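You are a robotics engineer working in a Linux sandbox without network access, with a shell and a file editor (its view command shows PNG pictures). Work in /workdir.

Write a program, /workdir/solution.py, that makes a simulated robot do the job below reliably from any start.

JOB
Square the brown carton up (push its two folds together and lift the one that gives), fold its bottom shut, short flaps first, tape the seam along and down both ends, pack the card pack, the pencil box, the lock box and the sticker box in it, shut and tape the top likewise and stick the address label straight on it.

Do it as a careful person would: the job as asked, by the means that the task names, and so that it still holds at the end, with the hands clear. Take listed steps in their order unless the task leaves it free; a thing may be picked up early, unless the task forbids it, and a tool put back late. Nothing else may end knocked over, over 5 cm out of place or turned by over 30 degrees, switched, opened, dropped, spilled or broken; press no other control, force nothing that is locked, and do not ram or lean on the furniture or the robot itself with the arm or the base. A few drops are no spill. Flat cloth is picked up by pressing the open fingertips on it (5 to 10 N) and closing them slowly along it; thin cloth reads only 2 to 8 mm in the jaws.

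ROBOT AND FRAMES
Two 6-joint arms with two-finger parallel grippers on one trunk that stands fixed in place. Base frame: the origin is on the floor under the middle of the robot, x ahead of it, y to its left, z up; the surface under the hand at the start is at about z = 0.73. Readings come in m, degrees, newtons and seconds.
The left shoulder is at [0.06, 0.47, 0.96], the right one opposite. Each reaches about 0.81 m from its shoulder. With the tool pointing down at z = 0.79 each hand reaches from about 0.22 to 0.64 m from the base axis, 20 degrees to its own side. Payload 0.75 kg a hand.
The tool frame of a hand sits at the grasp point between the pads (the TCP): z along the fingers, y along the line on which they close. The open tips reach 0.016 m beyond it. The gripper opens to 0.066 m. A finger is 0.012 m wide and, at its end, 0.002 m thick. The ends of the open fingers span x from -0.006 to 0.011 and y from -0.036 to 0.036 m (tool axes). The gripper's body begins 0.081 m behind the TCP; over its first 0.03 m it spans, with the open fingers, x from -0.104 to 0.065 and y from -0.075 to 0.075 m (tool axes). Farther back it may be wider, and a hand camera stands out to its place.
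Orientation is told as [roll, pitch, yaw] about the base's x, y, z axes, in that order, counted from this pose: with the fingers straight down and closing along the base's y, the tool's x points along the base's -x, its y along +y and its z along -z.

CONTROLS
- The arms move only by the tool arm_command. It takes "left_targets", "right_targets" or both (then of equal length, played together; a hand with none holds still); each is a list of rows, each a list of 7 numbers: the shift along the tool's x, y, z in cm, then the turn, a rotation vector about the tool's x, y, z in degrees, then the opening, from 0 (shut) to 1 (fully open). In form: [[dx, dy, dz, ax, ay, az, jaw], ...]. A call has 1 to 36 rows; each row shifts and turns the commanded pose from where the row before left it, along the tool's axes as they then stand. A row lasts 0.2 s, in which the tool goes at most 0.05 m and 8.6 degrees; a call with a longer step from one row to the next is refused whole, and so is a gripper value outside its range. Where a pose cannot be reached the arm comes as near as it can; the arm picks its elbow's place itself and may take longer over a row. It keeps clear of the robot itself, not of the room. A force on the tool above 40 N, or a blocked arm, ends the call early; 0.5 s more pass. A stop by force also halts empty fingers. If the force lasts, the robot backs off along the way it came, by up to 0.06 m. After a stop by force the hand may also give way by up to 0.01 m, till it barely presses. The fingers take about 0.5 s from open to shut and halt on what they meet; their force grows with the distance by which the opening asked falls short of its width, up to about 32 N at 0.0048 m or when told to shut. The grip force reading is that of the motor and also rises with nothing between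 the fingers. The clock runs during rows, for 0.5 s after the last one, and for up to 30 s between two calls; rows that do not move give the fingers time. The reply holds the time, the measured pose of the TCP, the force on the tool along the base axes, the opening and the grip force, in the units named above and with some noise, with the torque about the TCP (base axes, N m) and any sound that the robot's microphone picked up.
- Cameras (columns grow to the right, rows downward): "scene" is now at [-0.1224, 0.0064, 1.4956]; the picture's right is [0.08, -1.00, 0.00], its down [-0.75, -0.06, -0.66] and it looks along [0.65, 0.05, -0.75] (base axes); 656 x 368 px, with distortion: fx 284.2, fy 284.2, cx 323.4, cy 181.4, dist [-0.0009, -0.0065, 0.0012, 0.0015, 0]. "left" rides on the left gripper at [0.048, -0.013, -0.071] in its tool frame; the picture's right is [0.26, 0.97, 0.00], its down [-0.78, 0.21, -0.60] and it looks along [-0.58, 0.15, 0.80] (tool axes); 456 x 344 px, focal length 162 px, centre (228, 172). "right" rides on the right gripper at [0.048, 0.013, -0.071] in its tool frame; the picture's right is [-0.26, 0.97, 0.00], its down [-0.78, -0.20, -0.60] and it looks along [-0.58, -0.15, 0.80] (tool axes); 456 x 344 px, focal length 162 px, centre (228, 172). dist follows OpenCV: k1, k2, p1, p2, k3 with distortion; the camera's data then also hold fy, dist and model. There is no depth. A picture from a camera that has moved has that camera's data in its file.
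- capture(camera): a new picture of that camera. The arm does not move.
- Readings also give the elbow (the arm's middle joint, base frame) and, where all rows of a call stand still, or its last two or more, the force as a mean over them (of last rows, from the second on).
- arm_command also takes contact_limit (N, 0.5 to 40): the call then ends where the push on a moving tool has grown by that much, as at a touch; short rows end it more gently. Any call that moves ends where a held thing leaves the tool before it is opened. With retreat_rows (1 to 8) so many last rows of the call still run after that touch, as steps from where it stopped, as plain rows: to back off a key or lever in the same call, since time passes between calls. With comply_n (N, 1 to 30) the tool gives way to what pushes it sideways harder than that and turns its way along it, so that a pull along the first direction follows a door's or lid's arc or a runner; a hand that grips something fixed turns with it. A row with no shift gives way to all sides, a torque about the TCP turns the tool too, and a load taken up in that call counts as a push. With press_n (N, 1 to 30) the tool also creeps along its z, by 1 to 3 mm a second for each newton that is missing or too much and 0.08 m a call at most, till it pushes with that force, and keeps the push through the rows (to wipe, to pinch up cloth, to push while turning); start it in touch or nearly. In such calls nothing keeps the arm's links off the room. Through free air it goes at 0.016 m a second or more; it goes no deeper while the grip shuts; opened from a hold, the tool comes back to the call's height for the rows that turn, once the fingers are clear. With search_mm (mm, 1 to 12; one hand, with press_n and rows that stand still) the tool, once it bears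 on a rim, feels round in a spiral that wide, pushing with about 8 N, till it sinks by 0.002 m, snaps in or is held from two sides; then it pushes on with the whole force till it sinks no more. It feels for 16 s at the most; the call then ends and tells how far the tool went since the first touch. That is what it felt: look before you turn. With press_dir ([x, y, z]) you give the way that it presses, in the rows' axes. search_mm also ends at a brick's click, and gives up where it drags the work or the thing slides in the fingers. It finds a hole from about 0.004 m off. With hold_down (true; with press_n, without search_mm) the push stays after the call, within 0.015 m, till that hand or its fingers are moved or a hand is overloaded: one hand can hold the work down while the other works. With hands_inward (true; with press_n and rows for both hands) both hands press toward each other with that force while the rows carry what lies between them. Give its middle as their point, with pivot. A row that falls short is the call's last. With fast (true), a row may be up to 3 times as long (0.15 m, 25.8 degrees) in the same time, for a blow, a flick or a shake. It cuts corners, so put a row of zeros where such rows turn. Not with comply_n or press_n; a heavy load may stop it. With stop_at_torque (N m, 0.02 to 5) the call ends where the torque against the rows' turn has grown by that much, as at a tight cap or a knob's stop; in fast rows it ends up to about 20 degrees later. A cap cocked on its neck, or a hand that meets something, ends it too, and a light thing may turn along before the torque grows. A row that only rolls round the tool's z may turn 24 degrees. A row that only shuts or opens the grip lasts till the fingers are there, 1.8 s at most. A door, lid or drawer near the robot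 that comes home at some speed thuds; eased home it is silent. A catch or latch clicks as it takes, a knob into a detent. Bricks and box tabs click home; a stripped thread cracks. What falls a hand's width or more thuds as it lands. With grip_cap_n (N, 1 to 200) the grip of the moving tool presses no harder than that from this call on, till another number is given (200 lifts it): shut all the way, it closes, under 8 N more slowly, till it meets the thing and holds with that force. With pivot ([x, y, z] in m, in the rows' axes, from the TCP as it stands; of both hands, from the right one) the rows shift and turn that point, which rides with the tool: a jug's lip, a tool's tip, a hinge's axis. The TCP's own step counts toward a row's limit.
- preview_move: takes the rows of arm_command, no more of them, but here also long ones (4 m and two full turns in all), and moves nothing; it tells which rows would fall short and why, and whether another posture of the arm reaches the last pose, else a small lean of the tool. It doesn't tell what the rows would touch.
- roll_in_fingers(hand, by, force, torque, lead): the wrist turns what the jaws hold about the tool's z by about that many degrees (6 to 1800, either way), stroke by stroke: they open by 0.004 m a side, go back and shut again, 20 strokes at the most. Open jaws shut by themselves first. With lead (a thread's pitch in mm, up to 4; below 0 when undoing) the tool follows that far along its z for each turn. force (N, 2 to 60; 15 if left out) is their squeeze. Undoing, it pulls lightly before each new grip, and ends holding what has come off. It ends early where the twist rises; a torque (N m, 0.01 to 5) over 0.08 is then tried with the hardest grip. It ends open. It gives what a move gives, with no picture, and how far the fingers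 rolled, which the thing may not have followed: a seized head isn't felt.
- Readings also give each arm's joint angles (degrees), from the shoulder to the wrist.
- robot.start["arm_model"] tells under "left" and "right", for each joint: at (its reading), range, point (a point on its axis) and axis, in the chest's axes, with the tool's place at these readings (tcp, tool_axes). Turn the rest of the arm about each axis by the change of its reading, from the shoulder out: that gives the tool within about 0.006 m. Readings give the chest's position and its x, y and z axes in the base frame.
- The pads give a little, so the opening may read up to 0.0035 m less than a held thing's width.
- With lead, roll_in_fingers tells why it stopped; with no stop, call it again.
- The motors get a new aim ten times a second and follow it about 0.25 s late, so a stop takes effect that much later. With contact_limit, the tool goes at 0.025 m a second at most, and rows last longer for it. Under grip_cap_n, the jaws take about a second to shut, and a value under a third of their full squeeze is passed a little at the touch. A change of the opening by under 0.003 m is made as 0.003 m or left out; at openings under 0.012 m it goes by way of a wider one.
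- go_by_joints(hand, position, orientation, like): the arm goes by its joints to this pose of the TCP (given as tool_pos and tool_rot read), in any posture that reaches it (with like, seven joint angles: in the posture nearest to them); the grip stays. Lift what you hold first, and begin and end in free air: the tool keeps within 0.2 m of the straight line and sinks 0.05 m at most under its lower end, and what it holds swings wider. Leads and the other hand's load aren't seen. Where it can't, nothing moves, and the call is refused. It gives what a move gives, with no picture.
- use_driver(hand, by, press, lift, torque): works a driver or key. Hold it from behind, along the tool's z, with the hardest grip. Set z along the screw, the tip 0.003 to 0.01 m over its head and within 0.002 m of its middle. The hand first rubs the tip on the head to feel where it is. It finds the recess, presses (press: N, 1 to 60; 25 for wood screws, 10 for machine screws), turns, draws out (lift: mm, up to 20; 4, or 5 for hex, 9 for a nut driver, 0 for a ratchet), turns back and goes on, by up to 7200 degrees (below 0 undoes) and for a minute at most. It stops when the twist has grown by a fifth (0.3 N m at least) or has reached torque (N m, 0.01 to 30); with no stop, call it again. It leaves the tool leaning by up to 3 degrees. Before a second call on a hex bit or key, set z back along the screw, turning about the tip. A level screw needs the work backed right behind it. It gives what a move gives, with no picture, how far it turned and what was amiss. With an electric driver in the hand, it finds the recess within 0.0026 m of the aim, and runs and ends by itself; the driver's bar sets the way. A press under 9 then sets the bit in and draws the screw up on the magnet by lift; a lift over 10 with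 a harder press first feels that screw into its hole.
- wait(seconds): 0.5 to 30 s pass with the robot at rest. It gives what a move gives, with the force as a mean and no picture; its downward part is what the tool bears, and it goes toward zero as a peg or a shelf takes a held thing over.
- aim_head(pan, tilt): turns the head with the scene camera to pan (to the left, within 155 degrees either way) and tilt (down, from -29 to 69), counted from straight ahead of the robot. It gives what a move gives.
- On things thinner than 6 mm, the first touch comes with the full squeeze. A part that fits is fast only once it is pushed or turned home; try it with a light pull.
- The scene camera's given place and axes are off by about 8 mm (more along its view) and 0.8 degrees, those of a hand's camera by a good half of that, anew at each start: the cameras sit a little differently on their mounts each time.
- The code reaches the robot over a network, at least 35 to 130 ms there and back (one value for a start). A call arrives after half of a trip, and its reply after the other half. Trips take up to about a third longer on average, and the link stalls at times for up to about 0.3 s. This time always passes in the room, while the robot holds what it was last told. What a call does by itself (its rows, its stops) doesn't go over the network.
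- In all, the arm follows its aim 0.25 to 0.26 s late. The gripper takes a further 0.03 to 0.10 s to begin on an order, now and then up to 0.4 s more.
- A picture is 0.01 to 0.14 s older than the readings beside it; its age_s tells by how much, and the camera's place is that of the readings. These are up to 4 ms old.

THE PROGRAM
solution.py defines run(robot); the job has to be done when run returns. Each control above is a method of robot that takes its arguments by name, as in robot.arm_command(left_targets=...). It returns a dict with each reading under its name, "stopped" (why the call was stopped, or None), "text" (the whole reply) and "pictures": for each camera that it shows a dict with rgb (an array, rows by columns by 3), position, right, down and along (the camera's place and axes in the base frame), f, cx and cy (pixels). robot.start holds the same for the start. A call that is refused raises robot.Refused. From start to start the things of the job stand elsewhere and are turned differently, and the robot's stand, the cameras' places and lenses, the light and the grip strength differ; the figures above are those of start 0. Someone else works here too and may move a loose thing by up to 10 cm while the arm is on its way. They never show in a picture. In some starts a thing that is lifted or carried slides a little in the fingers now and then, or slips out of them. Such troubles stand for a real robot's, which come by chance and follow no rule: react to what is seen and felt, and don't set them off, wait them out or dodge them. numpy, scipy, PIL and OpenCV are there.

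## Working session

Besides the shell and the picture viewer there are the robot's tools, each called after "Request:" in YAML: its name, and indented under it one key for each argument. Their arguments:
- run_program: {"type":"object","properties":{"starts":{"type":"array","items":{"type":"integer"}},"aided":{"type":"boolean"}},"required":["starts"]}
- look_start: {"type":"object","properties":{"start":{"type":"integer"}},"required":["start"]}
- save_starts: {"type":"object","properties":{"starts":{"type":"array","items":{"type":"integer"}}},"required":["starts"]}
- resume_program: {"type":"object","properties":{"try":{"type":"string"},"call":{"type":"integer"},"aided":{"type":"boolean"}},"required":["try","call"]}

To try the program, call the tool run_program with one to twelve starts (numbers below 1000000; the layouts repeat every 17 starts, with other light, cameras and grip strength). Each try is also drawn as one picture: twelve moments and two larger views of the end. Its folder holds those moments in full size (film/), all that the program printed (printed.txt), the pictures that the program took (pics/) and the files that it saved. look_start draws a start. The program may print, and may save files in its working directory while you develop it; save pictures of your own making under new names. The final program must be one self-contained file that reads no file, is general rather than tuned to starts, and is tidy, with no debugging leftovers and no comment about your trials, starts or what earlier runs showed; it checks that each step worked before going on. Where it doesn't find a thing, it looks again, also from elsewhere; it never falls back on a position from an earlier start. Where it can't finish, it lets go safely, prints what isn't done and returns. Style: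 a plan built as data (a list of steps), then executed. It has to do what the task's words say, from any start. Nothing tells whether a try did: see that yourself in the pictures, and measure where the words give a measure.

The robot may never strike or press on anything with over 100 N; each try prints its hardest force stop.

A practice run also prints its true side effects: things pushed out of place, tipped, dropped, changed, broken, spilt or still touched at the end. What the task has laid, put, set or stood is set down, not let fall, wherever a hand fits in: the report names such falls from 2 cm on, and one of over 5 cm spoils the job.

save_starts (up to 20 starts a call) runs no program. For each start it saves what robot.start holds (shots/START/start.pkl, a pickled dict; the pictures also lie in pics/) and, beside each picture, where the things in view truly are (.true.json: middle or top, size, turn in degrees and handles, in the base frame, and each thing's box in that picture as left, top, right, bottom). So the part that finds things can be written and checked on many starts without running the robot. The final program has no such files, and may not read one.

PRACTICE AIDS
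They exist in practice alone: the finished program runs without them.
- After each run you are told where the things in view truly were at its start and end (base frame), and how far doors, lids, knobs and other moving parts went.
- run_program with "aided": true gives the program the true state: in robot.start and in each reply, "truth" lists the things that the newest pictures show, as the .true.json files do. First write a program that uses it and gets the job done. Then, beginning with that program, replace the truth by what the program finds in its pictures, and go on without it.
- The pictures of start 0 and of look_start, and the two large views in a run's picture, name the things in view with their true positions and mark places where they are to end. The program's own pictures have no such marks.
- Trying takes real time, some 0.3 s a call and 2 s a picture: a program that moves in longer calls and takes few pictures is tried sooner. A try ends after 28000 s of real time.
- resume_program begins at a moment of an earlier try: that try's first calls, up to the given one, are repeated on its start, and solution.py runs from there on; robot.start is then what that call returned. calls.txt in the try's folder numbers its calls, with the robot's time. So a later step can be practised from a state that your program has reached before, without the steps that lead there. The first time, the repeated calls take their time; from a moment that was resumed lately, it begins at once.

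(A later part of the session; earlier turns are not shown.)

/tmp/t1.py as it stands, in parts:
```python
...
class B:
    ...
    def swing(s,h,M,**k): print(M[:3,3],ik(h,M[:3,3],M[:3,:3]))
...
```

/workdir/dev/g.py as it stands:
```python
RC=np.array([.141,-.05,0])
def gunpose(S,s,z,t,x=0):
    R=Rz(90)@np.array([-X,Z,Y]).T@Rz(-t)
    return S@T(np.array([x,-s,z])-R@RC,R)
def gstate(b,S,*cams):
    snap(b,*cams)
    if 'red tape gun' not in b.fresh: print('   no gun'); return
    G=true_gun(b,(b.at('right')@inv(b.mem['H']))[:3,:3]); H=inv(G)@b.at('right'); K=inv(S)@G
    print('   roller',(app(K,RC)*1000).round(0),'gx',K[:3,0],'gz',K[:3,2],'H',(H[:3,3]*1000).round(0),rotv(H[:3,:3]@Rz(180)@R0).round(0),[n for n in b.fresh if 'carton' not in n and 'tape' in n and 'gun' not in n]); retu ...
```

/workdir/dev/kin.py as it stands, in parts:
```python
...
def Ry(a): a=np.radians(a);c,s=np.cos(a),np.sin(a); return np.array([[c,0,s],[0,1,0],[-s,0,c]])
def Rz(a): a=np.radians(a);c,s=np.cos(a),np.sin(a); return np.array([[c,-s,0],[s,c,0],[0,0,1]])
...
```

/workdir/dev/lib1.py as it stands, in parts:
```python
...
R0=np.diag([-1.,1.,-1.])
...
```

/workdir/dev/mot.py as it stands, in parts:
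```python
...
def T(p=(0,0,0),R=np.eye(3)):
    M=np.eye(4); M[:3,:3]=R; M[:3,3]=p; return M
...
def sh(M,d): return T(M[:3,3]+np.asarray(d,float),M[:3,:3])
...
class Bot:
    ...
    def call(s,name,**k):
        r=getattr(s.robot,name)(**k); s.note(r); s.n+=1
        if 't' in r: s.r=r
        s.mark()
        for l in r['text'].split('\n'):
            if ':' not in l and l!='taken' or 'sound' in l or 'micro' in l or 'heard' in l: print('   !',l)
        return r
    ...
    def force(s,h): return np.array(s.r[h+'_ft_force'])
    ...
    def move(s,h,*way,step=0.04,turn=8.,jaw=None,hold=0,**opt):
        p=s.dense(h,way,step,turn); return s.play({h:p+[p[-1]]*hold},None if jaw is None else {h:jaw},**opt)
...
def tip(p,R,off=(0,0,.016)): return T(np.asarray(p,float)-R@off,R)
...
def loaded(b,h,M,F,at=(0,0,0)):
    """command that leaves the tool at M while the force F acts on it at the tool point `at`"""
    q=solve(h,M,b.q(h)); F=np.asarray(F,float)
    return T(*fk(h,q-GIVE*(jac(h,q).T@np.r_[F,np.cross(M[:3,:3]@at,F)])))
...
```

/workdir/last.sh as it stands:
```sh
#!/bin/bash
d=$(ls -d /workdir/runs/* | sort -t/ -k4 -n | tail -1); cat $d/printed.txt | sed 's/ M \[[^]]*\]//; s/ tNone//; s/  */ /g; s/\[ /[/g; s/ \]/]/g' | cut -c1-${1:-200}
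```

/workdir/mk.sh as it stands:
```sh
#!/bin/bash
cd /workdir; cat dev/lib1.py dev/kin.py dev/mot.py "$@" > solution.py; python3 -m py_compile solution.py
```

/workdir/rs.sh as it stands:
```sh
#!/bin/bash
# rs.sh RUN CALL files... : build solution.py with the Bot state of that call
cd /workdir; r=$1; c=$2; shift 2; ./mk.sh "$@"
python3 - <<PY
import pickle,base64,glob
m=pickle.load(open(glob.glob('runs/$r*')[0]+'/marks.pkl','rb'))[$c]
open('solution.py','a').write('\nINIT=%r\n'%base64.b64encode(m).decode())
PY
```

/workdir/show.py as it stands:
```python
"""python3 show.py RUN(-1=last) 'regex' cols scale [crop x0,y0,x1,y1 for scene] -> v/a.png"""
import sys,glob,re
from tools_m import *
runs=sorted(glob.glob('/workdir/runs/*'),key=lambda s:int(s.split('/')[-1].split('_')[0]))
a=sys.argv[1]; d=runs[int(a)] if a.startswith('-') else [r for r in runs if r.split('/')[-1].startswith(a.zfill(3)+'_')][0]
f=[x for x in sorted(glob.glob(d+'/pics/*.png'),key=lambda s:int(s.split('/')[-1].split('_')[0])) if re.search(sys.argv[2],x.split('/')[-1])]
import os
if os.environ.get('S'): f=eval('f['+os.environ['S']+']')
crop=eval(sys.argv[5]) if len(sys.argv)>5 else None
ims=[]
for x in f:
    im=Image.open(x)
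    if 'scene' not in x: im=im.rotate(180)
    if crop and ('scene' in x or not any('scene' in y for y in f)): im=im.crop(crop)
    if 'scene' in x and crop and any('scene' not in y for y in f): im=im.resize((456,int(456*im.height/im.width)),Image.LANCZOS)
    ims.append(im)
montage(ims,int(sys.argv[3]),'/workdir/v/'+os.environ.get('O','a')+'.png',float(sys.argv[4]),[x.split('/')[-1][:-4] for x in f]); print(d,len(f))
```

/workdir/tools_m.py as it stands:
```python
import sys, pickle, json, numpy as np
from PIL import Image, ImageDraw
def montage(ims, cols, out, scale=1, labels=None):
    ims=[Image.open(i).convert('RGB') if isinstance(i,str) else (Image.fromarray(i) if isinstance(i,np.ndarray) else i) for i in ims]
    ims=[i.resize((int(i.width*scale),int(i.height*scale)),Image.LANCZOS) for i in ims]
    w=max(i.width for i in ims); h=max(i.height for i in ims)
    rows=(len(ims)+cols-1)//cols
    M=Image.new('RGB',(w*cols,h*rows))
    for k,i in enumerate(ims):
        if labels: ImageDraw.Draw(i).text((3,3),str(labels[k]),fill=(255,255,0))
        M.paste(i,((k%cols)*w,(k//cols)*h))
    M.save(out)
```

View /workdir/v/a.png

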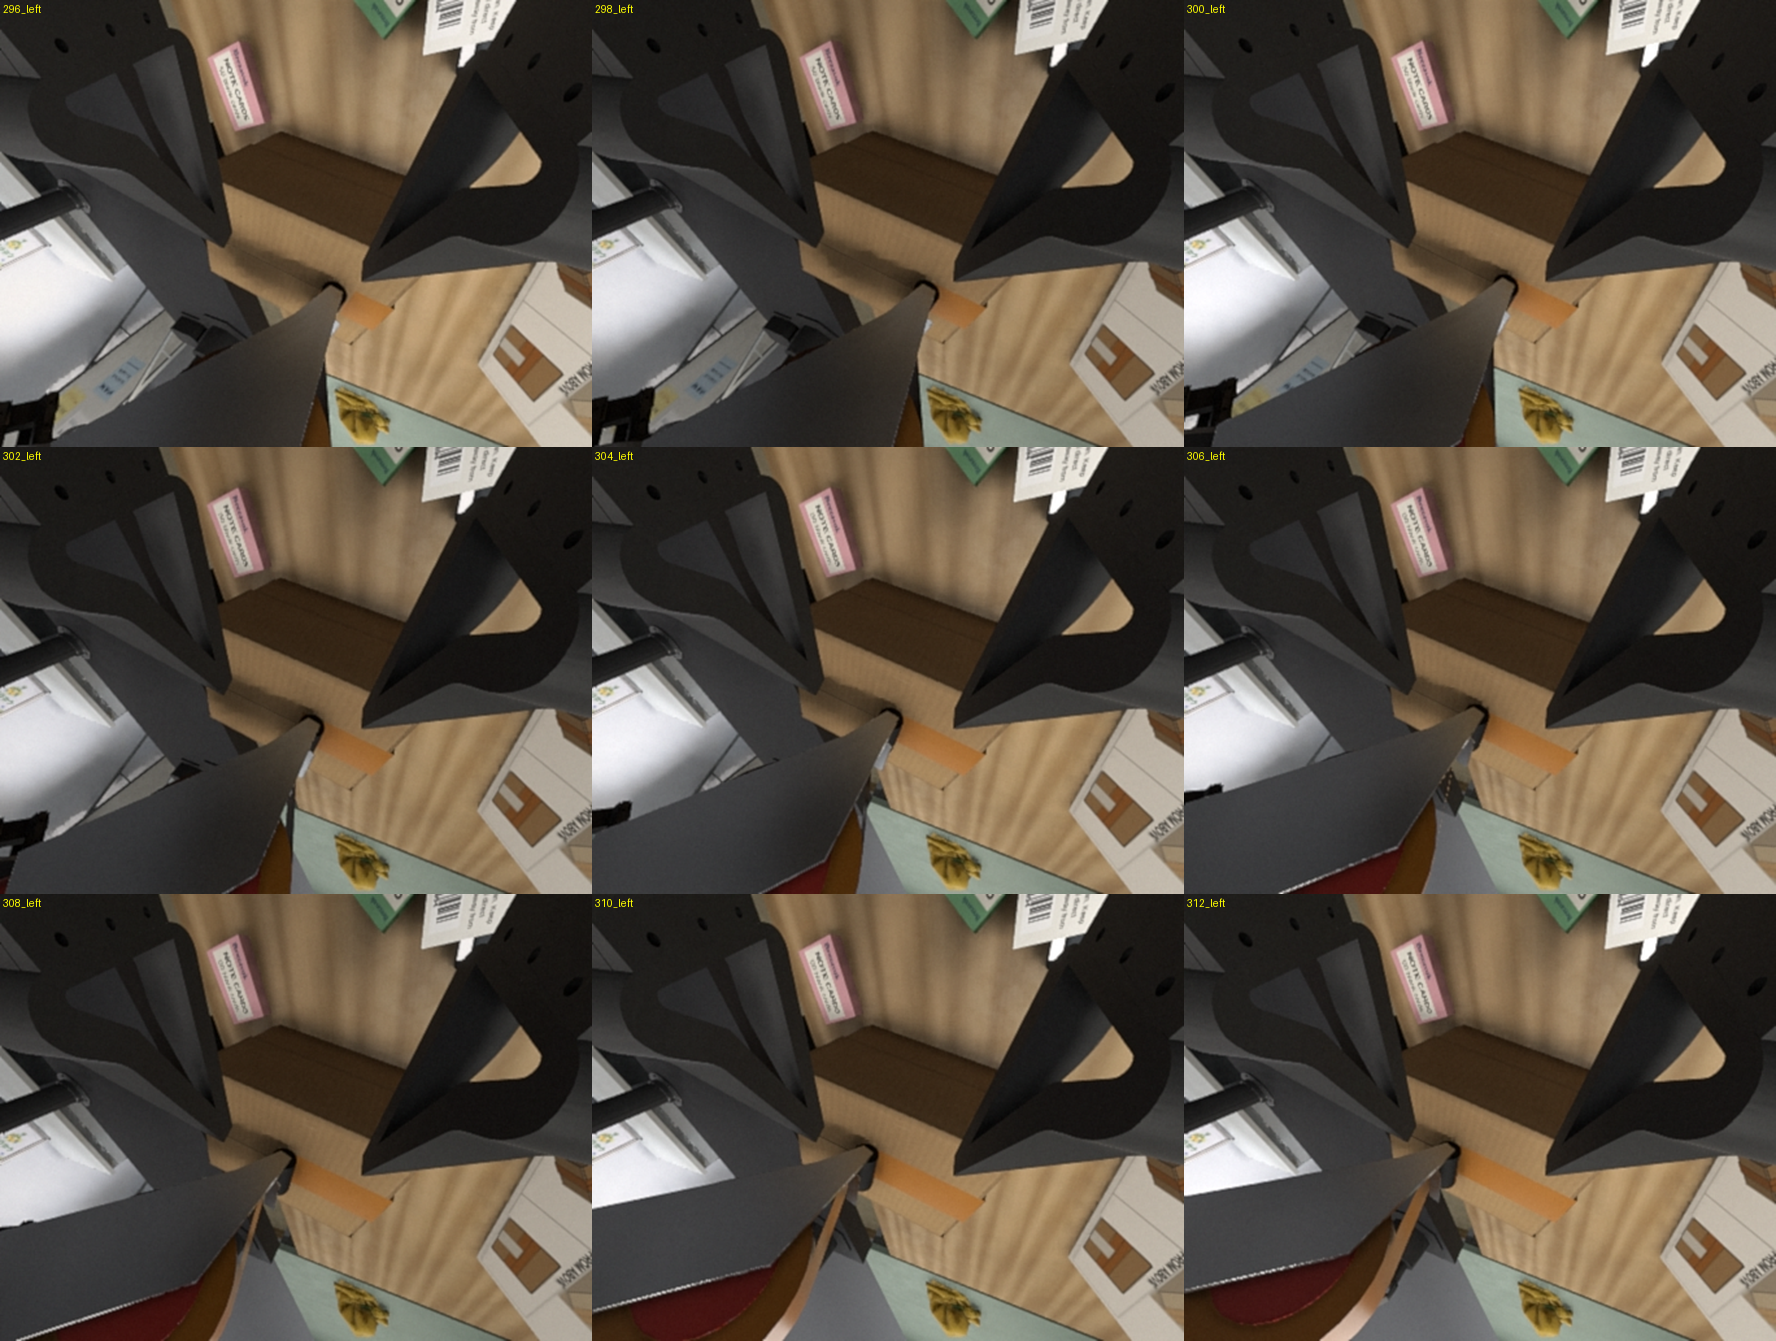

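```bash
cd /workdir
cat > dev/e32.py <<'E'
def body(b):
    S=T([.387,-.043,.73],Rz(67)); top=.170
    g=lambda s,z,t,x=0:gunpose(S,s,z,t,x)@b.mem['H']
    L=lambda x,y,z,F=0,p=32:loaded(b,'left',S@tip([x,y,.168+z],Ry(90-p)@R0,(-.006,0,.016)),[0,0,F])
    b.move('left',sh(b.cmd['left'],[0,.08,.03]))
    b.move('right',g(-.09,top-.02,55),g(-.11,top-.015,50),step=.005); gstate(b,S)
    b.swing('left',L(.03,-.03,.05),jaw=.7); b.move('left',L(.015,-.03,.004),L(.015,-.03,.004,22),step=.005); gstate(b,S,'left','scene')
    for s,z,t in((-.125,-.01,42),(-.135,-.01,35),(-.142,-.01,32),(-.145,-.015,30),(-.135,-.02,30),(-.12,-.025,30),(-.11,-.035,30),(-.11,-.045,30),(-.11,-.055,30)):
        b.move('right',g(s,top+z,t),step=.005); gstate(b,S)
'E'
E
sed -i '$d' dev/e32.py; ./rs.sh 050 267 dev/g.py dev/e32.py; tail -2 runs/050_start12/calls.txt
```

```text
266 388.8 s capture
267 388.9 s capture
```

Request:
resume_program:
  try: "050_start12"
  call: 267
  aided: true

```text
start 12: the program ran to its end; ended at 414 s after 25 calls; force stops 0; side effects: parcel back bottom is still touched; parcel gun is still touched; picture: runs/051_start12/film.png
truly, at the start (base frame, m): card pack middle [0.282, 0.125, 0.742], turned -87.0 degrees; brown carton inside top [0.347, -0.075, 0.808], turned -90.0 degrees; pencil box middle [0.469, 0.301, 0.739], turned 163.0 degrees; lock box middle [0.365, 0.3, 0.746], turned 152.0 degrees; sticker box middle [0.468, 0.176, 0.744], turned 128.0 degrees; address label middle [0.53, 0.16, 0.806], turned -90.0 degrees; brown carton left bottom flap middle [0.307, -0.045, 0.738], turned to 0.0 degrees (shut 90.0, open 0.0); brown carton front bottom flap middle [0.303, -0.075, 0.732], turned to 0.0 degrees (shut 90.0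, open 0.0); brown carton left wall middle [0.387, -0.045, 0.738], turned to 2.0 degrees (shut 90.0, open 0.0); brown carton back bottom flap middle [0.303, -0.225, 0.741], turned to 0.0 degrees (shut 90.0, open 0.0); brown carton back wall middle [0.387, -0.225, 0.741], turned to 178.0 degrees (shut 90.0, open 0.0); brown carton left top flap middle [0.467, -0.045, 0.738], turned to 0.0 degrees (shut 90.0, open 0.0); brown carton front top flap middle [0.471, -0.075, 0.732], turned to 0.0 degrees (shut 90.0, open 0.0); label feeder middle [0.583, 0.16, 0.767], turned -90.0 degrees; brown carton back top flap middle [0.471, -0.225, 0.741], turned to 0.0 degrees (shut 90.0, open 0.0)
truly, at the end (base frame, m): brown carton middle [0.358, -0.111, 0.851], turned -23.0 degrees; card pack middle [0.281, 0.13, 0.742], turned -85.0 degrees; brown carton inside top [0.388, -0.04, 0.891], turned -23.0 degrees; pencil box middle [0.469, 0.301, 0.739], turned 163.0 degrees; lock box middle [0.365, 0.3, 0.746], turned 152.0 degrees; sticker box middle [0.471, 0.181, 0.744], turned 128.0 degrees; address label middle [0.53, 0.16, 0.806], turned -90.0 degrees; brown carton back bottom flap middle [0.403, -0.005, 0.897], turned to 90.3 degrees (shut 90.0, open 0.0); brown carton right bottom flap middle [0.451, -0.067, 0.893], turned to 90.0 degrees (shut 90.0, open 0.0); red tape gun middle [0.185, 0.042, 0.972], turned -20.0 degrees; brown carton front bottom flap middle [0.373, -0.076, 0.897], turned to 90.0 degrees (shut 90.0, open 0.0); brown carton right wall middle [0.486, -0.082, 0.851], turned to 90.1 degrees (shut 90.0, open 0.0); brown carton left bottom flap middle [0.325, -0.013, 0.893], turned to 90.0 degrees (shut 90.0, open 0.0); brown carton left wall middle [0.29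, 0.002, 0.851], turned to 90.1 degrees (shut 90.0, open 0.0); brown carton front top flap middle [0.358, -0.11, 0.768], turned to 0.7 degrees (shut 90.0, open 0.0); brown carton left top flap middle [0.289, 0.002, 0.772], turned to -1.2 degrees (shut 90.0, open 0.0)
truly, parts that move: brown carton left bottom flap turns from 90 (shut) to 0 (open) degrees: 0 at the start, 0 to 90 on the way, 90 at the end; brown carton front bottom flap turns from 90 (shut) to 0 (open) degrees: 0 at the start, 0 to 90.3 on the way, 90 at the end; brown carton left wall turns from 90 (shut) to 0 (open) degrees: 2 at the start, 2 to 90.1 on the way, 90.1 at the end; brown carton back bottom flap turns from 90 (shut) to 0 (open) degrees: 0 at the start, 0 to 90.3 on the way, 90.3 at the end; brown carton back wall turns from 90 (shut) to 0 (open) degrees: 178 at the start, 89.9 to 178 on the way, 89.9 at the end; brown carton left top flap turns from 90 (shut) to 0 (open) degrees: 0 at the start, -1.2 to 0 on the way, -1.2 at the end; brown carton front top flap turns from 90 (shut) to 0 (open) degrees: 0 at the start, 0 to 2.2 on the way, 0.7 at the end; brown carton back top flap turns from 90 (shut) to 0 (open) degrees: 0 at the start, 0 to 0 on the way, 0 at the end
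,60,977 err -14,2,-8 F -4,5,-3 gap 21.8 q 101,26,98,-86,62,53
   TRUE  BBF=90 FBF=90 LBF=90 LW=90 RBF=90 carton[0.358, -0.111, 0.851] y-23.0 t90 gun[0.184, 0.041, 0.977] y-21.0 t93 inside[0.388, -0.04, 0.891] y-23.0 t
   roller [  5. 121. 135.] gx [ 0.032 -0.872 -0.488] gz [-0.999 -0.007 -0.052] H [-48. -27.   2.] [ -3. -39.   1.] []
#291 414s  r at 134,60,972 err -13,2,-3 F -3,2,-1 gap 21.8 q 101,26,98,-87,62,55
   TRUE  BBF=90 FBF=90 LBF=90 LW=90 RBF=90 carton[0.358, -0.111, 0.851] y-23.0 t90 gun[0.185, 0.042, 0.972] y-20.0 t93 inside[0.388, -0.04, 0.891] y-23.0 t
   roller [  7. 121. 129.] gx [ 0.044 -0.871 -0.489] gz [-0.998 -0.021 -0.053] H [-48. -27.   2.] [ -2. -40.   0.] []
real 52
```

```bash
cd /workdir && ./last.sh 230 | sed 's/TRUE.*inside/inside/'; python3 show.py -1 'scene' 4 2 '[230,90,400,250]'
```

```text
#268 390s l at 447,144,981 err 1,-4,-5 F 8,-2,-2 gap 65.9 q 18,33,85,74,85,73
 ! heard: rip
#269 393s r at 198,33,1054 err 2,-5,-4 F 1,-7,-3 gap 22.9 q 90,9,100,-70,47,43
 inside[0.388, -0.04, 0.891] y-23.0 t
 roller [-2. 74. 182.] gx [0.005 -0.765 -0.644] gz [-1. -0.007 0.001] H [-50. -25. 1.] [-2. -39. -8.] []
#271 395s l at 428,-19,962 err -3,-2,1 F -7,6,0 gap 45.9 q 38,45,57,60,72,87
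#272 400s l at 426,-28,901 err 9,-9,36 F 4,-2,15 gap 45.9 q 38,50,58,61,68,82
 inside[0.388, -0.04, 0.891] y-23.0 t
 roller [-1. 76. 181.] gx [0.005 -0.759 -0.651] gz [-1. -0.007 0.001] H [-51. -25. 1.] [-2. -38. -8.] []
#275 403s r at 162,48,1042 err 2,-4,-6 F 1,-7,-1 gap 22.2 q 96,15,97,-75,55,44
 inside[0.388, -0.04, 0.891] y-23.0 t
 roller [-1. 100. 183.] gx [0.013 -0.818 -0.575] gz [-1. -0.004 -0.018] H [-50. -26. 1.] [-3. -39. -5.] []
#277 405s r at 137,59,1022 err 2,-4,-11 F 2,-6,-4 gap 21.8 q 100,21,94,-79,61,46
 inside[0.388, -0.04, 0.891] y-23.0 t
 roller [-2. 122. 169.] gx [-0.003 -0.844 -0.536] gz [-0.999 0.026 -0.036] H [-50. -26. 1.] [-3. -39. -1.] []
#279 406s r at 123,65,1014 err 2,-4,-11 F 2,-7,-3 gap 21.8 q 102,24,93,-80,64,46
 inside[0.388, -0.04, 0.891] y-23.0 t
 roller [-2. 130. 171.] gx [-0. -0.873 -0.488] gz [-0.999 0.02 -0.035] H [-49. -26. 1.] [-3. -39. -1.] []
#281 408s r at 117,68,1004 err 2,-4,-11 F 3,-8,-3 gap 21.8 q 104,26,92,-82,66,46
 inside[0.388, -0.04, 0.891] y-23.0 t
 roller [-2. 134. 166.] gx [0.002 -0.889 -0.459] gz [-0.999 0.016 -0.035] H [-49. -26. 1.] [-3. -39. -1.] []
#283 409s r at 120,68,1001 err -4,-0,-9 F -1,4,-2 gap 21.8 q 103,26,93,-82,65,47
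 inside[0.388, -0.04, 0.891] y-23.0 t
 roller [2. 132. 163.] gx [0.014 -0.888 -0.46] gz [-0.999 0.002 -0.035] H [-49. -26. 1.] [-2. -39. -1.] []
#285 411s r at 130,64,989 err -8,1,-16 F -4,7,-6 gap 21.8 q 102,26,95,-84,63,49
 inside[0.388, -0.04, 0.891] y-23.0 t
 roller [4. 120. 152.] gx [0.018 -0.892 -0.452] gz [-0.999 -0.003 -0.034] H [-49. -26. 2.] [-3. -39. -1.] []
#287 412s r at 132,61,980 err -15,3,-15 F -5,8,-5 gap 21.8 q 102,26,97,-86,62,52
 inside[0.388, -0.04, 0.891] y-23.0 t
 roller [4. 121. 139.] gx [0.03 -0.877 -0.48] gz [-0.999 -0.016 -0.035] H [-48. -26. 2.] [-2. -39. 0.] []
#289 413s r at 133,60,977 err -14,2,-8 F -4,5,-3 gap 21.8 q 101,26,98,-86,62,53
 inside[0.388, -0.04, 0.891] y-23.0 t
 roller [5. 121. 135.] gx [0.032 -0.872 -0.488] gz [-0.999 -0.007 -0.052] H [-48. -27. 2.] [-3. -39. 1.] []
#291 414s r at 134,60,972 err -13,2,-3 F -3,2,-1 gap 21.8 q 101,26,98,-87,62,55
 inside[0.388, -0.04, 0.891] y-23.0 t
 roller [7. 121. 129.] gx [0.044 -0.871 -0.489] gz [-0.998 -0.021 -0.053] H [-48. -27. 2.] [-2. -40. 0.] []
real 52 
/workdir/runs/051_start12 12
```

View /workdir/v/a.png

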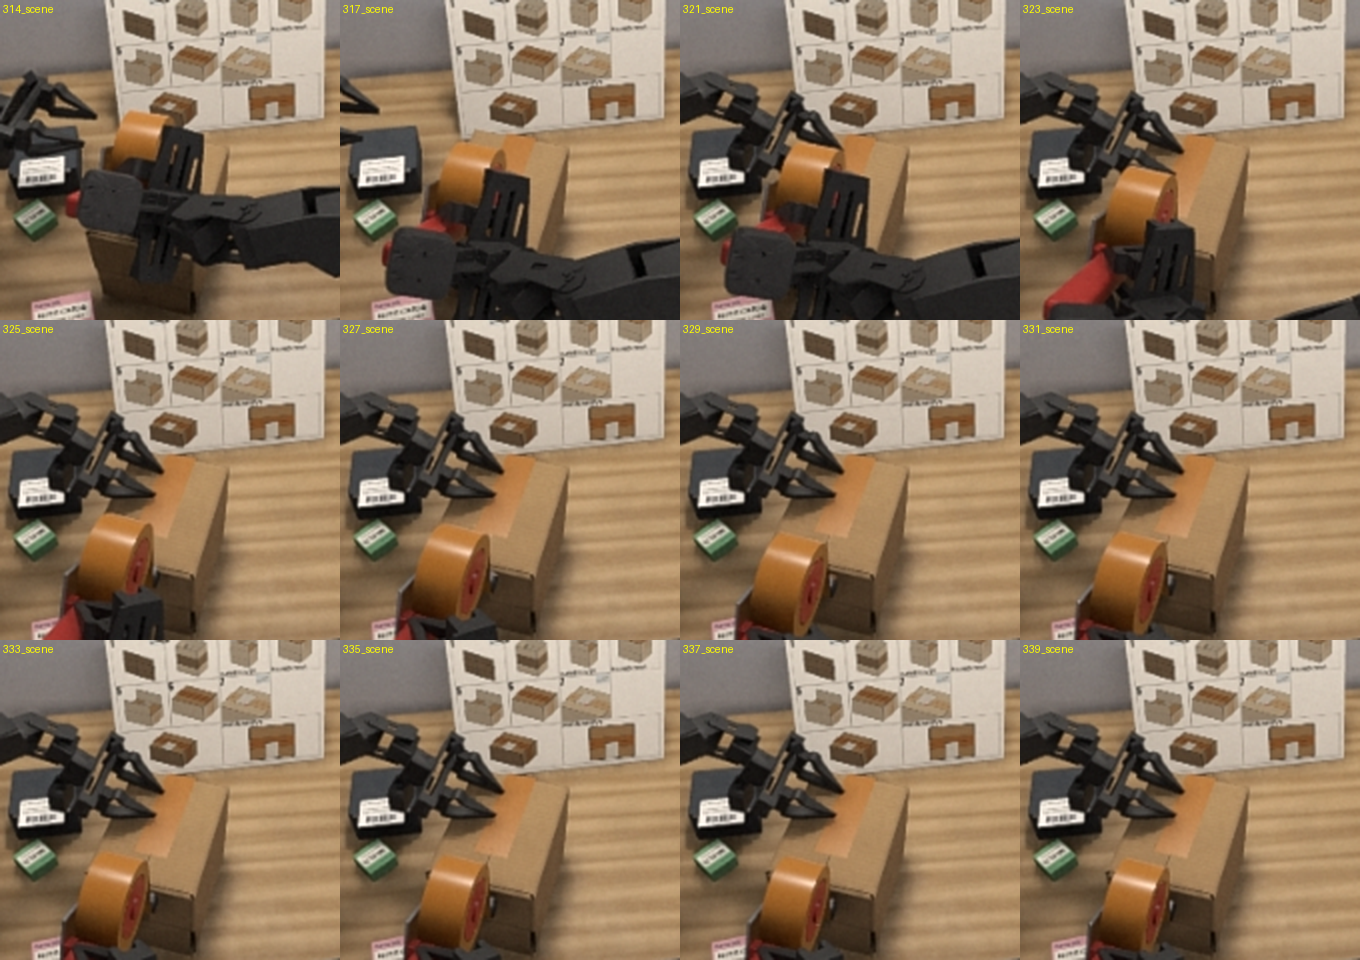

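```bash
cd /workdir && cat > dev/e33.py <<'E'
def body(b):
    S=T([.387,-.043,.73],Rz(67)); top=.170
    def press(d,n,move=(0,0,0),rows=5):
        M=b.cmd['right']; R=M[:3,:3]
        r=b.call('arm_command',right_targets=[[*map(float,R.T@S[:3,:3]@np.array(move)*100/rows),0,0,0,0]]*rows,press_n=n,press_dir=[float(x) for x in R.T@S[:3,:3]@d])
        print(n,r['text']); gstate(b,S)
    for n in(3,5,7):
        press([0,-1,0],n,(0,0,-.005))
    press([0,-1,0],7,(0,0,.03),8)
E
./rs.sh 051 292 dev/g.py dev/e33.py; tail -2 runs/051_start12/calls.txt
```

```text
291 414.3 s arm_command
292 414.4 s capture
```

Request:
resume_program:
  try: "051_start12"
  call: 292
  aided: true

```text
start 12: the program ran to its end; ended at 422 s after 8 calls; force stops 0; side effects: parcel back bottom is still touched; parcel gun is still touched; picture: runs/052_start12/film.png
truly, at the start (base frame, m): card pack middle [0.282, 0.125, 0.742], turned -87.0 degrees; brown carton inside top [0.347, -0.075, 0.808], turned -90.0 degrees; pencil box middle [0.469, 0.301, 0.739], turned 163.0 degrees; lock box middle [0.365, 0.3, 0.746], turned 152.0 degrees; sticker box middle [0.468, 0.176, 0.744], turned 128.0 degrees; address label middle [0.53, 0.16, 0.806], turned -90.0 degrees; brown carton left bottom flap middle [0.307, -0.045, 0.738], turned to 0.0 degrees (shut 90.0, open 0.0); brown carton front bottom flap middle [0.303, -0.075, 0.732], turned to 0.0 degrees (shut 90.0, open 0.0); brown carton left wall middle [0.387, -0.045, 0.738], turned to 2.0 degrees (shut 90.0, open 0.0); brown carton back bottom flap middle [0.303, -0.225, 0.741], turned to 0.0 degrees (shut 90.0, open 0.0); brown carton back wall middle [0.387, -0.225, 0.741], turned to 178.0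 degrees (shut 90.0, open 0.0); brown carton left top flap middle [0.467, -0.045, 0.738], turned to 0.0 degrees (shut 90.0, open 0.0); brown carton front top flap middle [0.471, -0.075, 0.732], turned to 0.0 degrees (shut 90.0, open 0.0); label feeder middle [0.583, 0.16, 0.767], turned -90.0 degrees; brown carton back top flap middle [0.471, -0.225, 0.741], turned to 0.0 degrees (shut 90.0, open 0.0)
truly, at the end (base frame, m): brown carton middle [0.358, -0.111, 0.851], turned -23.0 degrees; card pack middle [0.281, 0.13, 0.742], turned -85.0 degrees; brown carton inside top [0.388, -0.04, 0.891], turned -23.0 degrees; pencil box middle [0.469, 0.301, 0.739], turned 163.0 degrees; lock box middle [0.365, 0.3, 0.746], turned 152.0 degrees; sticker box middle [0.471, 0.181, 0.744], turned 128.0 degrees; address label middle [0.53, 0.16, 0.806], turned -90.0 degrees; brown carton back bottom flap middle [0.403, -0.005, 0.897], turned to 90.3 degrees (shut 90.0, open 0.0); brown carton right bottom flap middle [0.451, -0.067, 0.893], turned to 90.0 degrees (shut 90.0, open 0.0); red tape gun middle [0.197, 0.036, 0.966], turned -21.0 degrees; brown carton front bottom flap middle [0.373, -0.076, 0.897], turned to 89.9 degrees (shut 90.0, open 0.0); brown carton back wall middle [0.418, 0.031, 0.851], turned to 89.9 degrees (shut 90.0, open 0.0); brown carton right wall middle [0.486, -0.082, 0.851], turned to 90.1 degrees (shut 90.0, open 0.0); brown carton left bottom flap middle [0.325, -0.013, 0.893], turned to 90.0 degrees (shut 90.0, open 0.0); brown carton back top flap middle [0.417, 0.03, 0.768], turned to 1.4 degrees (shut 90.0, open 0.0); brown carton left wall middle [0.29, 0.002, 0.851], turned to 90.1 degrees (shut 90.0, open 0.0)
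truly, parts that move: brown carton left bottom flap turns from 90 (shut) to 0 (open) degrees: 0 at the start, 0 to 90 on the way, 90 at the end; brown carton front bottom flap turns from 90 (shut) to 0 (open) degrees: 0 at the start, 0 to 90 on the way, 89.9 at the end; brown carton left wall turns from 90 (shut) to 0 (open) degrees: 2 at the start, 2 to 90.1 on the way, 90.1 at the end; brown carton back bottom flap turns from 90 (shut) to 0 (open) degrees: 0 at the start, 0 to 90.3 on the way, 90.3 at the end; brown carton back wall turns from 90 (shut) to 0 (open) degrees: 178 at the start, 89.9 to 178 on the way, 89.9 at the end; brown carton left top flap turns from 90 (shut) to 0 (open) degrees: 0 at the start, 0 to 0 on the way, 0 at the end; brown carton front top flap turns from 90 (shut) to 0 (open) degrees: 0 at the start, 0 to 0 on the way, 0 at the end; brown carton back top flap turns from 90 (shut) to 0 (open) degrees: 0 at the start, 0 to 1.5 on the way, 1.4 at the end
.9, -8.5]
right_moment: [0.51, 0.78, 0.0]
right_finger_gap: 0.0237
right_grip_force: 27.9
right_joint angles: [99.5, 24.4, 0.0, 101.2, -88.6, 59.2, 55.1]
right_elbow: [0.0311, -0.2938, 1.2089]
right joints allow a turn about the tool's z of: [120.0, -220.0]
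chest position: [-0.0003, 0.0001, 0.96]
chest axes: [[1.0, 0.0, 0.0003], [0.0, 1.0, -0.0001], [-0.0003, 0.0001, 1.0]]
head pan, tilt: [-8.0, 50.1]
heard: snap
   TRUE  BBF=90 FBF=90 LBF=90 LW=90 RBF=90 carton[0.358, -0.111, 0.851] y-23.0 t90 gun[0.197, 0.036, 0.965] y-21.0 t93 inside[0.388, -0.04, 0.891] y-23.0 t
   roller [  4. 122. 111.] gx [ 0.026 -0.803 -0.595] gz [-0.999  0.007 -0.053] H [-47. -27.   3.] [ -2. -38.   8.] []
real 19
```

```bash
cd /workdir && ./last.sh 330 | sed 's/TRUE.*inside/inside/' | grep -v "^left\|chest\|head\|elbow\|grip_force"
```

```text
3 t: 416.1
right_tool_pos: [0.1336, 0.0597, 0.9665]
right_tool_rot: [-70.8, -23.3, 116.2]
right_ft_force: [-3.9, 1.3, -1.4]
right_moment: [0.17, 0.52, -0.16]
right_finger_gap: 0.0218
right_joint angles: [101.2, 26.6, 0.0, 99.0, -88.0, 61.5, 56.0]
right joints allow a turn about the tool's z of: [120.0, -230.0]
 inside[0.388, -0.04, 0.891] y-23.0 t
 roller [7. 121. 123.] gx [0.044 -0.871 -0.489] gz [-0.998 -0.021 -0.053] H [-48. -26. 3.] [-2. -39. 0.] []
5 t: 417.9
right_tool_pos: [0.1353, 0.0591, 0.9627]
right_tool_rot: [-70.8, -23.7, 116.6]
right_ft_force: [-5.5, 2.1, -0.7]
right_moment: [0.2, 0.62, -0.23]
right_finger_gap: 0.0218
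right_joint angles: [101.0, 26.7, 0.0, 99.8, -88.9, 61.0, 57.3]
right joints allow a turn about the tool's z of: [110.0, -230.0]
 inside[0.388, -0.04, 0.891] y-23.0 t
 roller [9. 120. 118.] gx [0.056 -0.865 -0.499] gz [-0.998 -0.035 -0.053] H [-48. -26. 3.] [-2. -40. 0.] []
7 t: 419.6
right_tool_pos: [0.1387, 0.0571, 0.9578]
right_tool_rot: [-70.8, -23.8, 116.9]
right_ft_force: [-5.6, 1.8, -0.3]
right_moment: [0.27, 0.7, -0.18]
right_finger_gap: 0.0222
right_joint angles: [100.5, 26.7, 0.0, 101.0, -90.1, 60.3, 58.9]
right joints allow a turn about the tool's z of: [110.0, -230.0]
 inside[0.388, -0.04, 0.891] y-23.0 t
 roller [9. 122. 107.] gx [0.047 -0.843 -0.535] gz [-0.998 -0.012 -0.069] H [-47. -26. 3.] [-3. -39. 3.] []
 ! heard: snap
7 t: 422.0
right_tool_pos: [0.146, 0.0541, 0.9711]
right_tool_rot: [-70.1, -22.8, 116.7]
right_ft_force: [-6.5, 6.9, -8.5]
right_moment: [0.51, 0.78, 0.0]
right_finger_gap: 0.0237
right_joint angles: [99.5, 24.4, 0.0, 101.2, -88.6, 59.2, 55.1]
right joints allow a turn about the tool's z of: [120.0, -220.0]
heard: snap
 inside[0.388, -0.04, 0.891] y-23.0 t
 roller [4. 122. 111.] gx [0.026 -0.803 -0.595] gz [-0.999 0.007 -0.053] H [-47. -27. 3.] [-2. -38. 8.] []
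real 19 
```

```bash
cd /workdir && cat > dev/e33.py <<'E'
def body(b):
    S=T([.387,-.043,.73],Rz(67)); top=.170
    g=lambda s,z,t,x=0:gunpose(S,s,z,t,x)@b.mem['H']
    for s,z,t in((-.125,-.01,22),(-.11,-.012,20),(-.10,-.01,20),(-.09,-.008,18),(-.08,-.004,16),(-.07,0,15),(-.07,-.015,15),(-.07,-.03,15),(-.07,-.045,15)):
        b.move('right',g(s,top+z,t),step=.005); print('   M',S[:3,:3].T@b.r['right_moment'],S[:3,:3].T@b.force('right')); gstate(b,S)
E
./rs.sh 051 286 dev/g.py dev/e33.py; python3 - <<'E'
import pickle,numpy as np
exec(open('dev/lib1.py').read()+open('dev/kin.py').read())
for run in('044','047','050','051'):
  L=pickle.load(open(f'runs/{run}_start12/log.pkl','rb'))
  for n,k,r in L:
    if n=='arm_command' and 'right_targets' in k: print(run,r['t'],(Rz(67).T@r['right_moment']).round(2),(Rz(67).T@r['right_ft_force']).round(1),r['right_finger_gap'],r['right_grip_force'],r.get('heard',''))
E
```

```text
044 350.0 [0.22 0.09 0.03] [ 1.3 -0.4 -6.7] 0.0218 27.9 
044 352.4 [ 0.07 -0.1  -0.02] [-7.7  5.8 -7.6] 0.0218 28.1 
044 354.7 [0.2  0.1  0.01] [-0.6 -0.9  0. ] 0.0218 28.7 
044 356.3 [0.14 0.   0.12] [ 8.  -5.8 -4. ] 0.0218 27.9 
044 357.8 [-0.27 -0.14  0.04] [ 7.8 -8.7 -3.7] 0.0218 27.9 
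044 360.2 [-0.32 -0.11 -0.01] [ 0.3 -2.  -8.8] 0.0218 27.7 
044 364.4 [-0.43 -0.02  0.02] [ 7.  -7.7 -3. ] 0.0218 27.8 
044 368.0 [-0.3   0.08 -0.09] [ 5.7 -1.8  0.9] 0.0222 28.1 rip, rip, rip
044 371.1 [-0.02  0.02  0.07] [ 6.2 -1.7 -1.1] 0.0218 27.8 
047 379.7 [ 0.15 -0.05  0.07] [ 2.4 -1.1 -0.4] 0.0218 28.1 
047 381.8 [0.12 0.03 0.04] [-2.5 -0.6 -1.5] 0.0218 28.4 
047 384.7 [ 0.25 -0.09  0.02] [ 1.5 -0.1 -8.1] 0.0218 28.4 snap
050 378.4 [-0.2   0.26 -0.17] [ 1.6 -0.6  3.4] 0.0218 28.2 rip
050 379.8 [-0.33  0.07  0.03] [ 0.5 -1.1  2. ] 0.0218 28.0 rip
050 381.3 [-0.65  0.08  0.02] [ 0.7 -0.7  5.8] 0.0218 27.7 rip
050 382.7 [-0.73  0.06  0.01] [-0.7 -0.9  7.5] 0.0218 28.2 
050 384.3 [-0.88 -0.    0.12] [ 1.9 -1.4  6.7] 0.0226 28.6 rip
050 385.6 [-0.99 -0.01  0.13] [-2.8 -2.5  5.9] 0.0229 27.5 
050 387.2 [-1.15 -0.01  0.12] [-0.8 -2.   7.1] 0.0237 27.7 rip
050 388.6 [-1.28 -0.15  0.17] [-3.5 -3.7  6.8] 0.0241 28.0 
051 393.4 [-0.09 -0.   -0.01] [-6. -4. -3.] 0.0229 28.4 rip
051 402.6 [ 0.01  0.09 -0.01] [-5.8 -3.9 -1.3] 0.0222 28.0 
051 404.7 [0.41 0.09 0.05] [-5.2 -4.4 -4.3] 0.0218 28.6 
051 406.3 [0.4  0.08 0.06] [-5.9 -5.  -3.2] 0.0218 27.5 
051 407.6 [0.37 0.09 0.05] [-5.9 -5.3 -3.1] 0.0218 27.8 
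051 409.0 [ 0.29  0.04 -0.09] [ 3.1  2.7 -1.6] 0.0218 28.0 
051 410.6 [ 0.35  0.09 -0.09] [ 5.4  6.1 -6.3] 0.0218 28.5 
051 411.9 [ 0.52  0.09 -0.14] [ 5.1  7.3 -5.3] 0.0218 27.8 
051 413.1 [ 0.56  0.08 -0.22] [ 2.8  5.5 -3.1] 0.0218 27.9 
051 414.3 [ 0.57  0.09 -0.13] [ 1.   3.5 -1.4] 0.0218 28.4 
```

Request:
resume_program:
  try: "051_start12"
  call: 286
  aided: true

```text
start 12: the program ran to its end; ended at 423 s after 18 calls; force stops 0; side effects: parcel back bottom is still touched; parcel gun is still touched; picture: runs/053_start12/film.png
truly, at the start (base frame, m): card pack middle [0.282, 0.125, 0.742], turned -87.0 degrees; brown carton inside top [0.347, -0.075, 0.808], turned -90.0 degrees; pencil box middle [0.469, 0.301, 0.739], turned 163.0 degrees; lock box middle [0.365, 0.3, 0.746], turned 152.0 degrees; sticker box middle [0.468, 0.176, 0.744], turned 128.0 degrees; address label middle [0.53, 0.16, 0.806], turned -90.0 degrees; brown carton left bottom flap middle [0.307, -0.045, 0.738], turned to 0.0 degrees (shut 90.0, open 0.0); brown carton front bottom flap middle [0.303, -0.075, 0.732], turned to 0.0 degrees (shut 90.0, open 0.0); brown carton left wall middle [0.387, -0.045, 0.738], turned to 2.0 degrees (shut 90.0, open 0.0); brown carton back bottom flap middle [0.303, -0.225, 0.741], turned to 0.0 degrees (shut 90.0, open 0.0); brown carton back wall middle [0.387, -0.225, 0.741], turned to 178.0 degrees (shut 90.0, open 0.0); brown carton left top flap middle [0.467, -0.045, 0.738], turned to 0.0 degrees (shut 90.0, open 0.0); brown carton front top flap middle [0.471, -0.075, 0.732], turned to 0.0 degrees (shut 90.0, open 0.0); label feeder middle [0.583, 0.16, 0.767], turned -90.0 degrees; brown carton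 back top flap middle [0.471, -0.225, 0.741], turned to 0.0 degrees (shut 90.0, open 0.0)
truly, at the end (base frame, m): brown carton middle [0.358, -0.111, 0.851], turned -23.0 degrees; card pack middle [0.281, 0.13, 0.742], turned -85.0 degrees; brown carton inside top [0.388, -0.04, 0.891], turned -23.0 degrees; pencil box middle [0.469, 0.301, 0.739], turned 163.0 degrees; lock box middle [0.365, 0.3, 0.746], turned 152.0 degrees; sticker box middle [0.471, 0.181, 0.744], turned 128.0 degrees; address label middle [0.53, 0.16, 0.806], turned -90.0 degrees; brown carton back bottom flap middle [0.403, -0.005, 0.897], turned to 90.3 degrees (shut 90.0, open 0.0); brown carton right bottom flap middle [0.451, -0.067, 0.893], turned to 90.0 degrees (shut 90.0, open 0.0); red tape gun middle [0.201, 0.04, 0.971], turned -21.0 degrees; brown carton front bottom flap middle [0.373, -0.076, 0.897], turned to 90.0 degrees (shut 90.0, open 0.0); brown carton back wall middle [0.418, 0.031, 0.851], turned to 89.9 degrees (shut 90.0, open 0.0); brown carton right wall middle [0.486, -0.082, 0.851], turned to 90.1 degrees (shut 90.0, open 0.0); brown carton left bottom flap middle [0.325, -0.013, 0.893], turned to 90.0 degrees (shut 90.0, open 0.0); brown carton back top flap middle [0.417, 0.03, 0.768], turned to 1.4 degrees (shut 90.0, open 0.0); brown carton left wall middle [0.29, 0.002, 0.851], turned to 90.1 degrees (shut 90.0, open 0.0)
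truly, parts that move: brown carton left bottom flap turns from 90 (shut) to 0 (open) degrees: 0 at the start, 0 to 90 on the way, 90 at the end; brown carton front bottom flap turns from 90 (shut) to 0 (open) degrees: 0 at the start, 0 to 90 on the way, 90 at the end; brown carton left wall turns from 90 (shut) to 0 (open) degrees: 2 at the start, 2 to 90.1 on the way, 90.1 at the end; brown carton back bottom flap turns from 90 (shut) to 0 (open) degrees: 0 at the start, 0 to 90.3 on the way, 90.3 at the end; brown carton back wall turns from 90 (shut) to 0 (open) degrees: 178 at the start, 89.9 to 178 on the way, 89.9 at the end; brown carton left top flap turns from 90 (shut) to 0 (open) degrees: 0 at the start, 0 to 0 on the way, 0 at the end; brown carton front top flap turns from 90 (shut) to 0 (open) degrees: 0 at the start, 0 to 0 on the way, 0 at the end; brown carton back top flap turns from 90 (shut) to 0 (open) degrees: 0 at the start, 0 to 1.5 on the way, 1.4 at the end
   0.868  4.   ]
   TRUE  BBF=90 FBF=90 LBF=90 LW=90 RBF=90 carton[0.358, -0.111, 0.851] y-23.0 t90 gun[0.202, 0.038, 0.981] y-21.0 t94 inside[0.388, -0.04, 0.891] y-23.0 t
   roller [ 10.  69. 182.] gx [ 0.031 -0.99  -0.137] gz [-0.997 -0.021 -0.07 ] H [-47. -25.   2.] [ -5. -39.  -3.] []
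#303 423s  r at 155,57,950 err -2,3,9 F -0,1,4 gap 22.9 q 100,33,100,-99,70,53
   M [-0.955  0.203  0.07 ] [1.093 1.007 4.2  ]
   TRUE  BBF=90 FBF=90 LBF=90 LW=90 RBF=90 carton[0.358, -0.111, 0.851] y-23.0 t90 gun[0.201, 0.04, 0.971] y-21.0 t92 inside[0.388, -0.04, 0.891] y-23.0 t
   roller [ 10.  67. 181.] gx [ 0.031 -0.997 -0.073] gz [-0.999 -0.028 -0.036] H [-48. -24.   2.] [ -4. -39.  -7.] []
real 34
```

```bash
cd /workdir && cat $(ls -d runs/* | tail -1)/printed.txt | sed 's/TRUE.*inside/inside/' | cut -c1-170
```

```text
#287 412s  r at 120,67,987 err 2,-3,-10 F 2,-6,-3 gap 21.8 q 104,29,93,-87,69,46
   M [0.49  0.023 0.01 ] [-5.149 -4.25  -3.2  ]
   inside[0.388, -0.04, 0.891] y-23.0 t
   roller [  0. 120. 169.] gx [ 0.002 -0.936 -0.351] gz [-0.999  0.017 -0.052] H [-48. -26.   1.] [ -4. -39.   0.] []
#289 414s  r at 120,68,986 err -8,1,-3 F -3,2,-0 gap 21.8 q 104,29,94,-90,69,47
   M [ 0.213  0.112 -0.07 ] [ 0.747  3.359 -0.3  ]
   inside[0.388, -0.04, 0.891] y-23.0 t
   roller [  6. 116. 175.] gx [ 0.032 -0.95  -0.31 ] gz [-0.998 -0.017 -0.052] H [-49. -26.   1.] [ -3. -39.  -0.] []
   ! heard: snap, rip
#291 415s  r at 121,67,983 err -16,5,-8 F -6,8,-2 gap 21.8 q 104,29,96,-91,68,47
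   M [-0.163  0.05  -0.15 ] [ 4.981  8.741 -1.9  ]
   inside[0.388, -0.04, 0.891] y-23.0 t
   roller [ 10. 114. 175.] gx [ 0.052 -0.956 -0.29 ] gz [-0.998 -0.038 -0.052] H [-49. -26.   2.] [ -3. -39.  -0.] []
#293 416s  r at 122,66,982 err -21,6,-6 F -7,7,-1 gap 21.8 q 104,29,97,-93,68,48
   M [-0.001  0.13   0.   ] [ 3.734  8.863 -1.1  ]
   inside[0.388, -0.04, 0.891] y-23.0 t
   roller [ 12. 112. 178.] gx [ 0.066 -0.96  -0.271] gz [-0.997 -0.053 -0.053] H [-47. -26.   2.] [ -3. -39.   0.] []
#295 418s  r at 150,58,981 err 0,1,-5 F -2,2,-1 gap 21.8 q 101,29,98,-94,69,48
   M [0.21  0.068 0.06 ] [ 1.347  2.201 -0.9  ]
   inside[0.388, -0.04, 0.891] y-23.0 t
   roller [  6.  81. 183.] gx [ 0.014 -0.971 -0.24 ] gz [-0.999 -0.001 -0.053] H [-47. -26.   2.] [ -3. -39.  -0.] []
#297 419s  r at 155,55,976 err -2,1,-11 F -3,6,-4 gap 21.8 q 100,29,99,-96,69,48
   M [ 0.079  0.121 -0.01 ] [ 4.323  4.66  -4.   ]
   inside[0.388, -0.04, 0.891] y-23.0 t
   roller [  5.  72. 183.] gx [ 0.018 -0.978 -0.209] gz [-0.999 -0.011 -0.035] H [-48. -26.   2.] [ -3. -39.  -1.] []
#299 420s  r at 155,56,974 err -2,2,3 F -0,1,3 gap 21.8 q 100,30,100,-97,70,50
   M [-0.301  0.198  0.02 ] [0.513 0.326 2.6  ]
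   inside[0.388, -0.04, 0.891] y-23.0 t
   roller [  7.  72. 183.] gx [ 0.021 -0.98  -0.199] gz [-0.999 -0.011 -0.052] H [-48. -26.   2.] [ -3. -39.  -1.] []
   ! heard: rip
#301 421s  r at 155,56,962 err -2,3,6 F -1,0,4 gap 22.2 q 100,31,100,-98,70,52
   M [-0.778  0.169 -0.02 ] [-0.26   0.868  4.   ]
   inside[0.388, -0.04, 0.891] y-23.0 t
   roller [ 10.  69. 182.] gx [ 0.031 -0.99  -0.137] gz [-0.997 -0.021 -0.07 ] H [-47. -25.   2.] [ -5. -39.  -3.] []
#303 423s  r at 155,57,950 err -2,3,9 F -0,1,4 gap 22.9 q 100,33,100,-99,70,53
   M [-0.955  0.203  0.07 ] [1.093 1.007 4.2  ]
   inside[0.388, -0.04, 0.891] y-23.0 t
   roller [ 10.  67. 181.] gx [ 0.031 -0.997 -0.073] gz [-0.999 -0.028 -0.036] H [-48. -24.   2.] [ -4. -39.  -7.] []
real 34                                                                                                                                                                   
```

```bash
cd /workdir
cat > dev/e33.py <<'E'
def body(b):
    S=T([.387,-.043,.73],Rz(67)); top=.170
    g=lambda s,z,t,x=0:gunpose(S,s,z,t,x)@b.mem['H']
    s=-.115; z=top-.025
    for k in range(16):
        b.move('right',g(s,z,20,-.006),step=.005); M=(S[:3,:3].T@b.r['right_moment'])[0]; print('   M',M,s,z); gstate(b,S)
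        s+=np.clip((1.1-M)*.02,-.005,.007)
        if M>.9: z-=.008
E
./rs.sh 051 286 dev/g.py dev/e33.py
```

```text
(no output)
```

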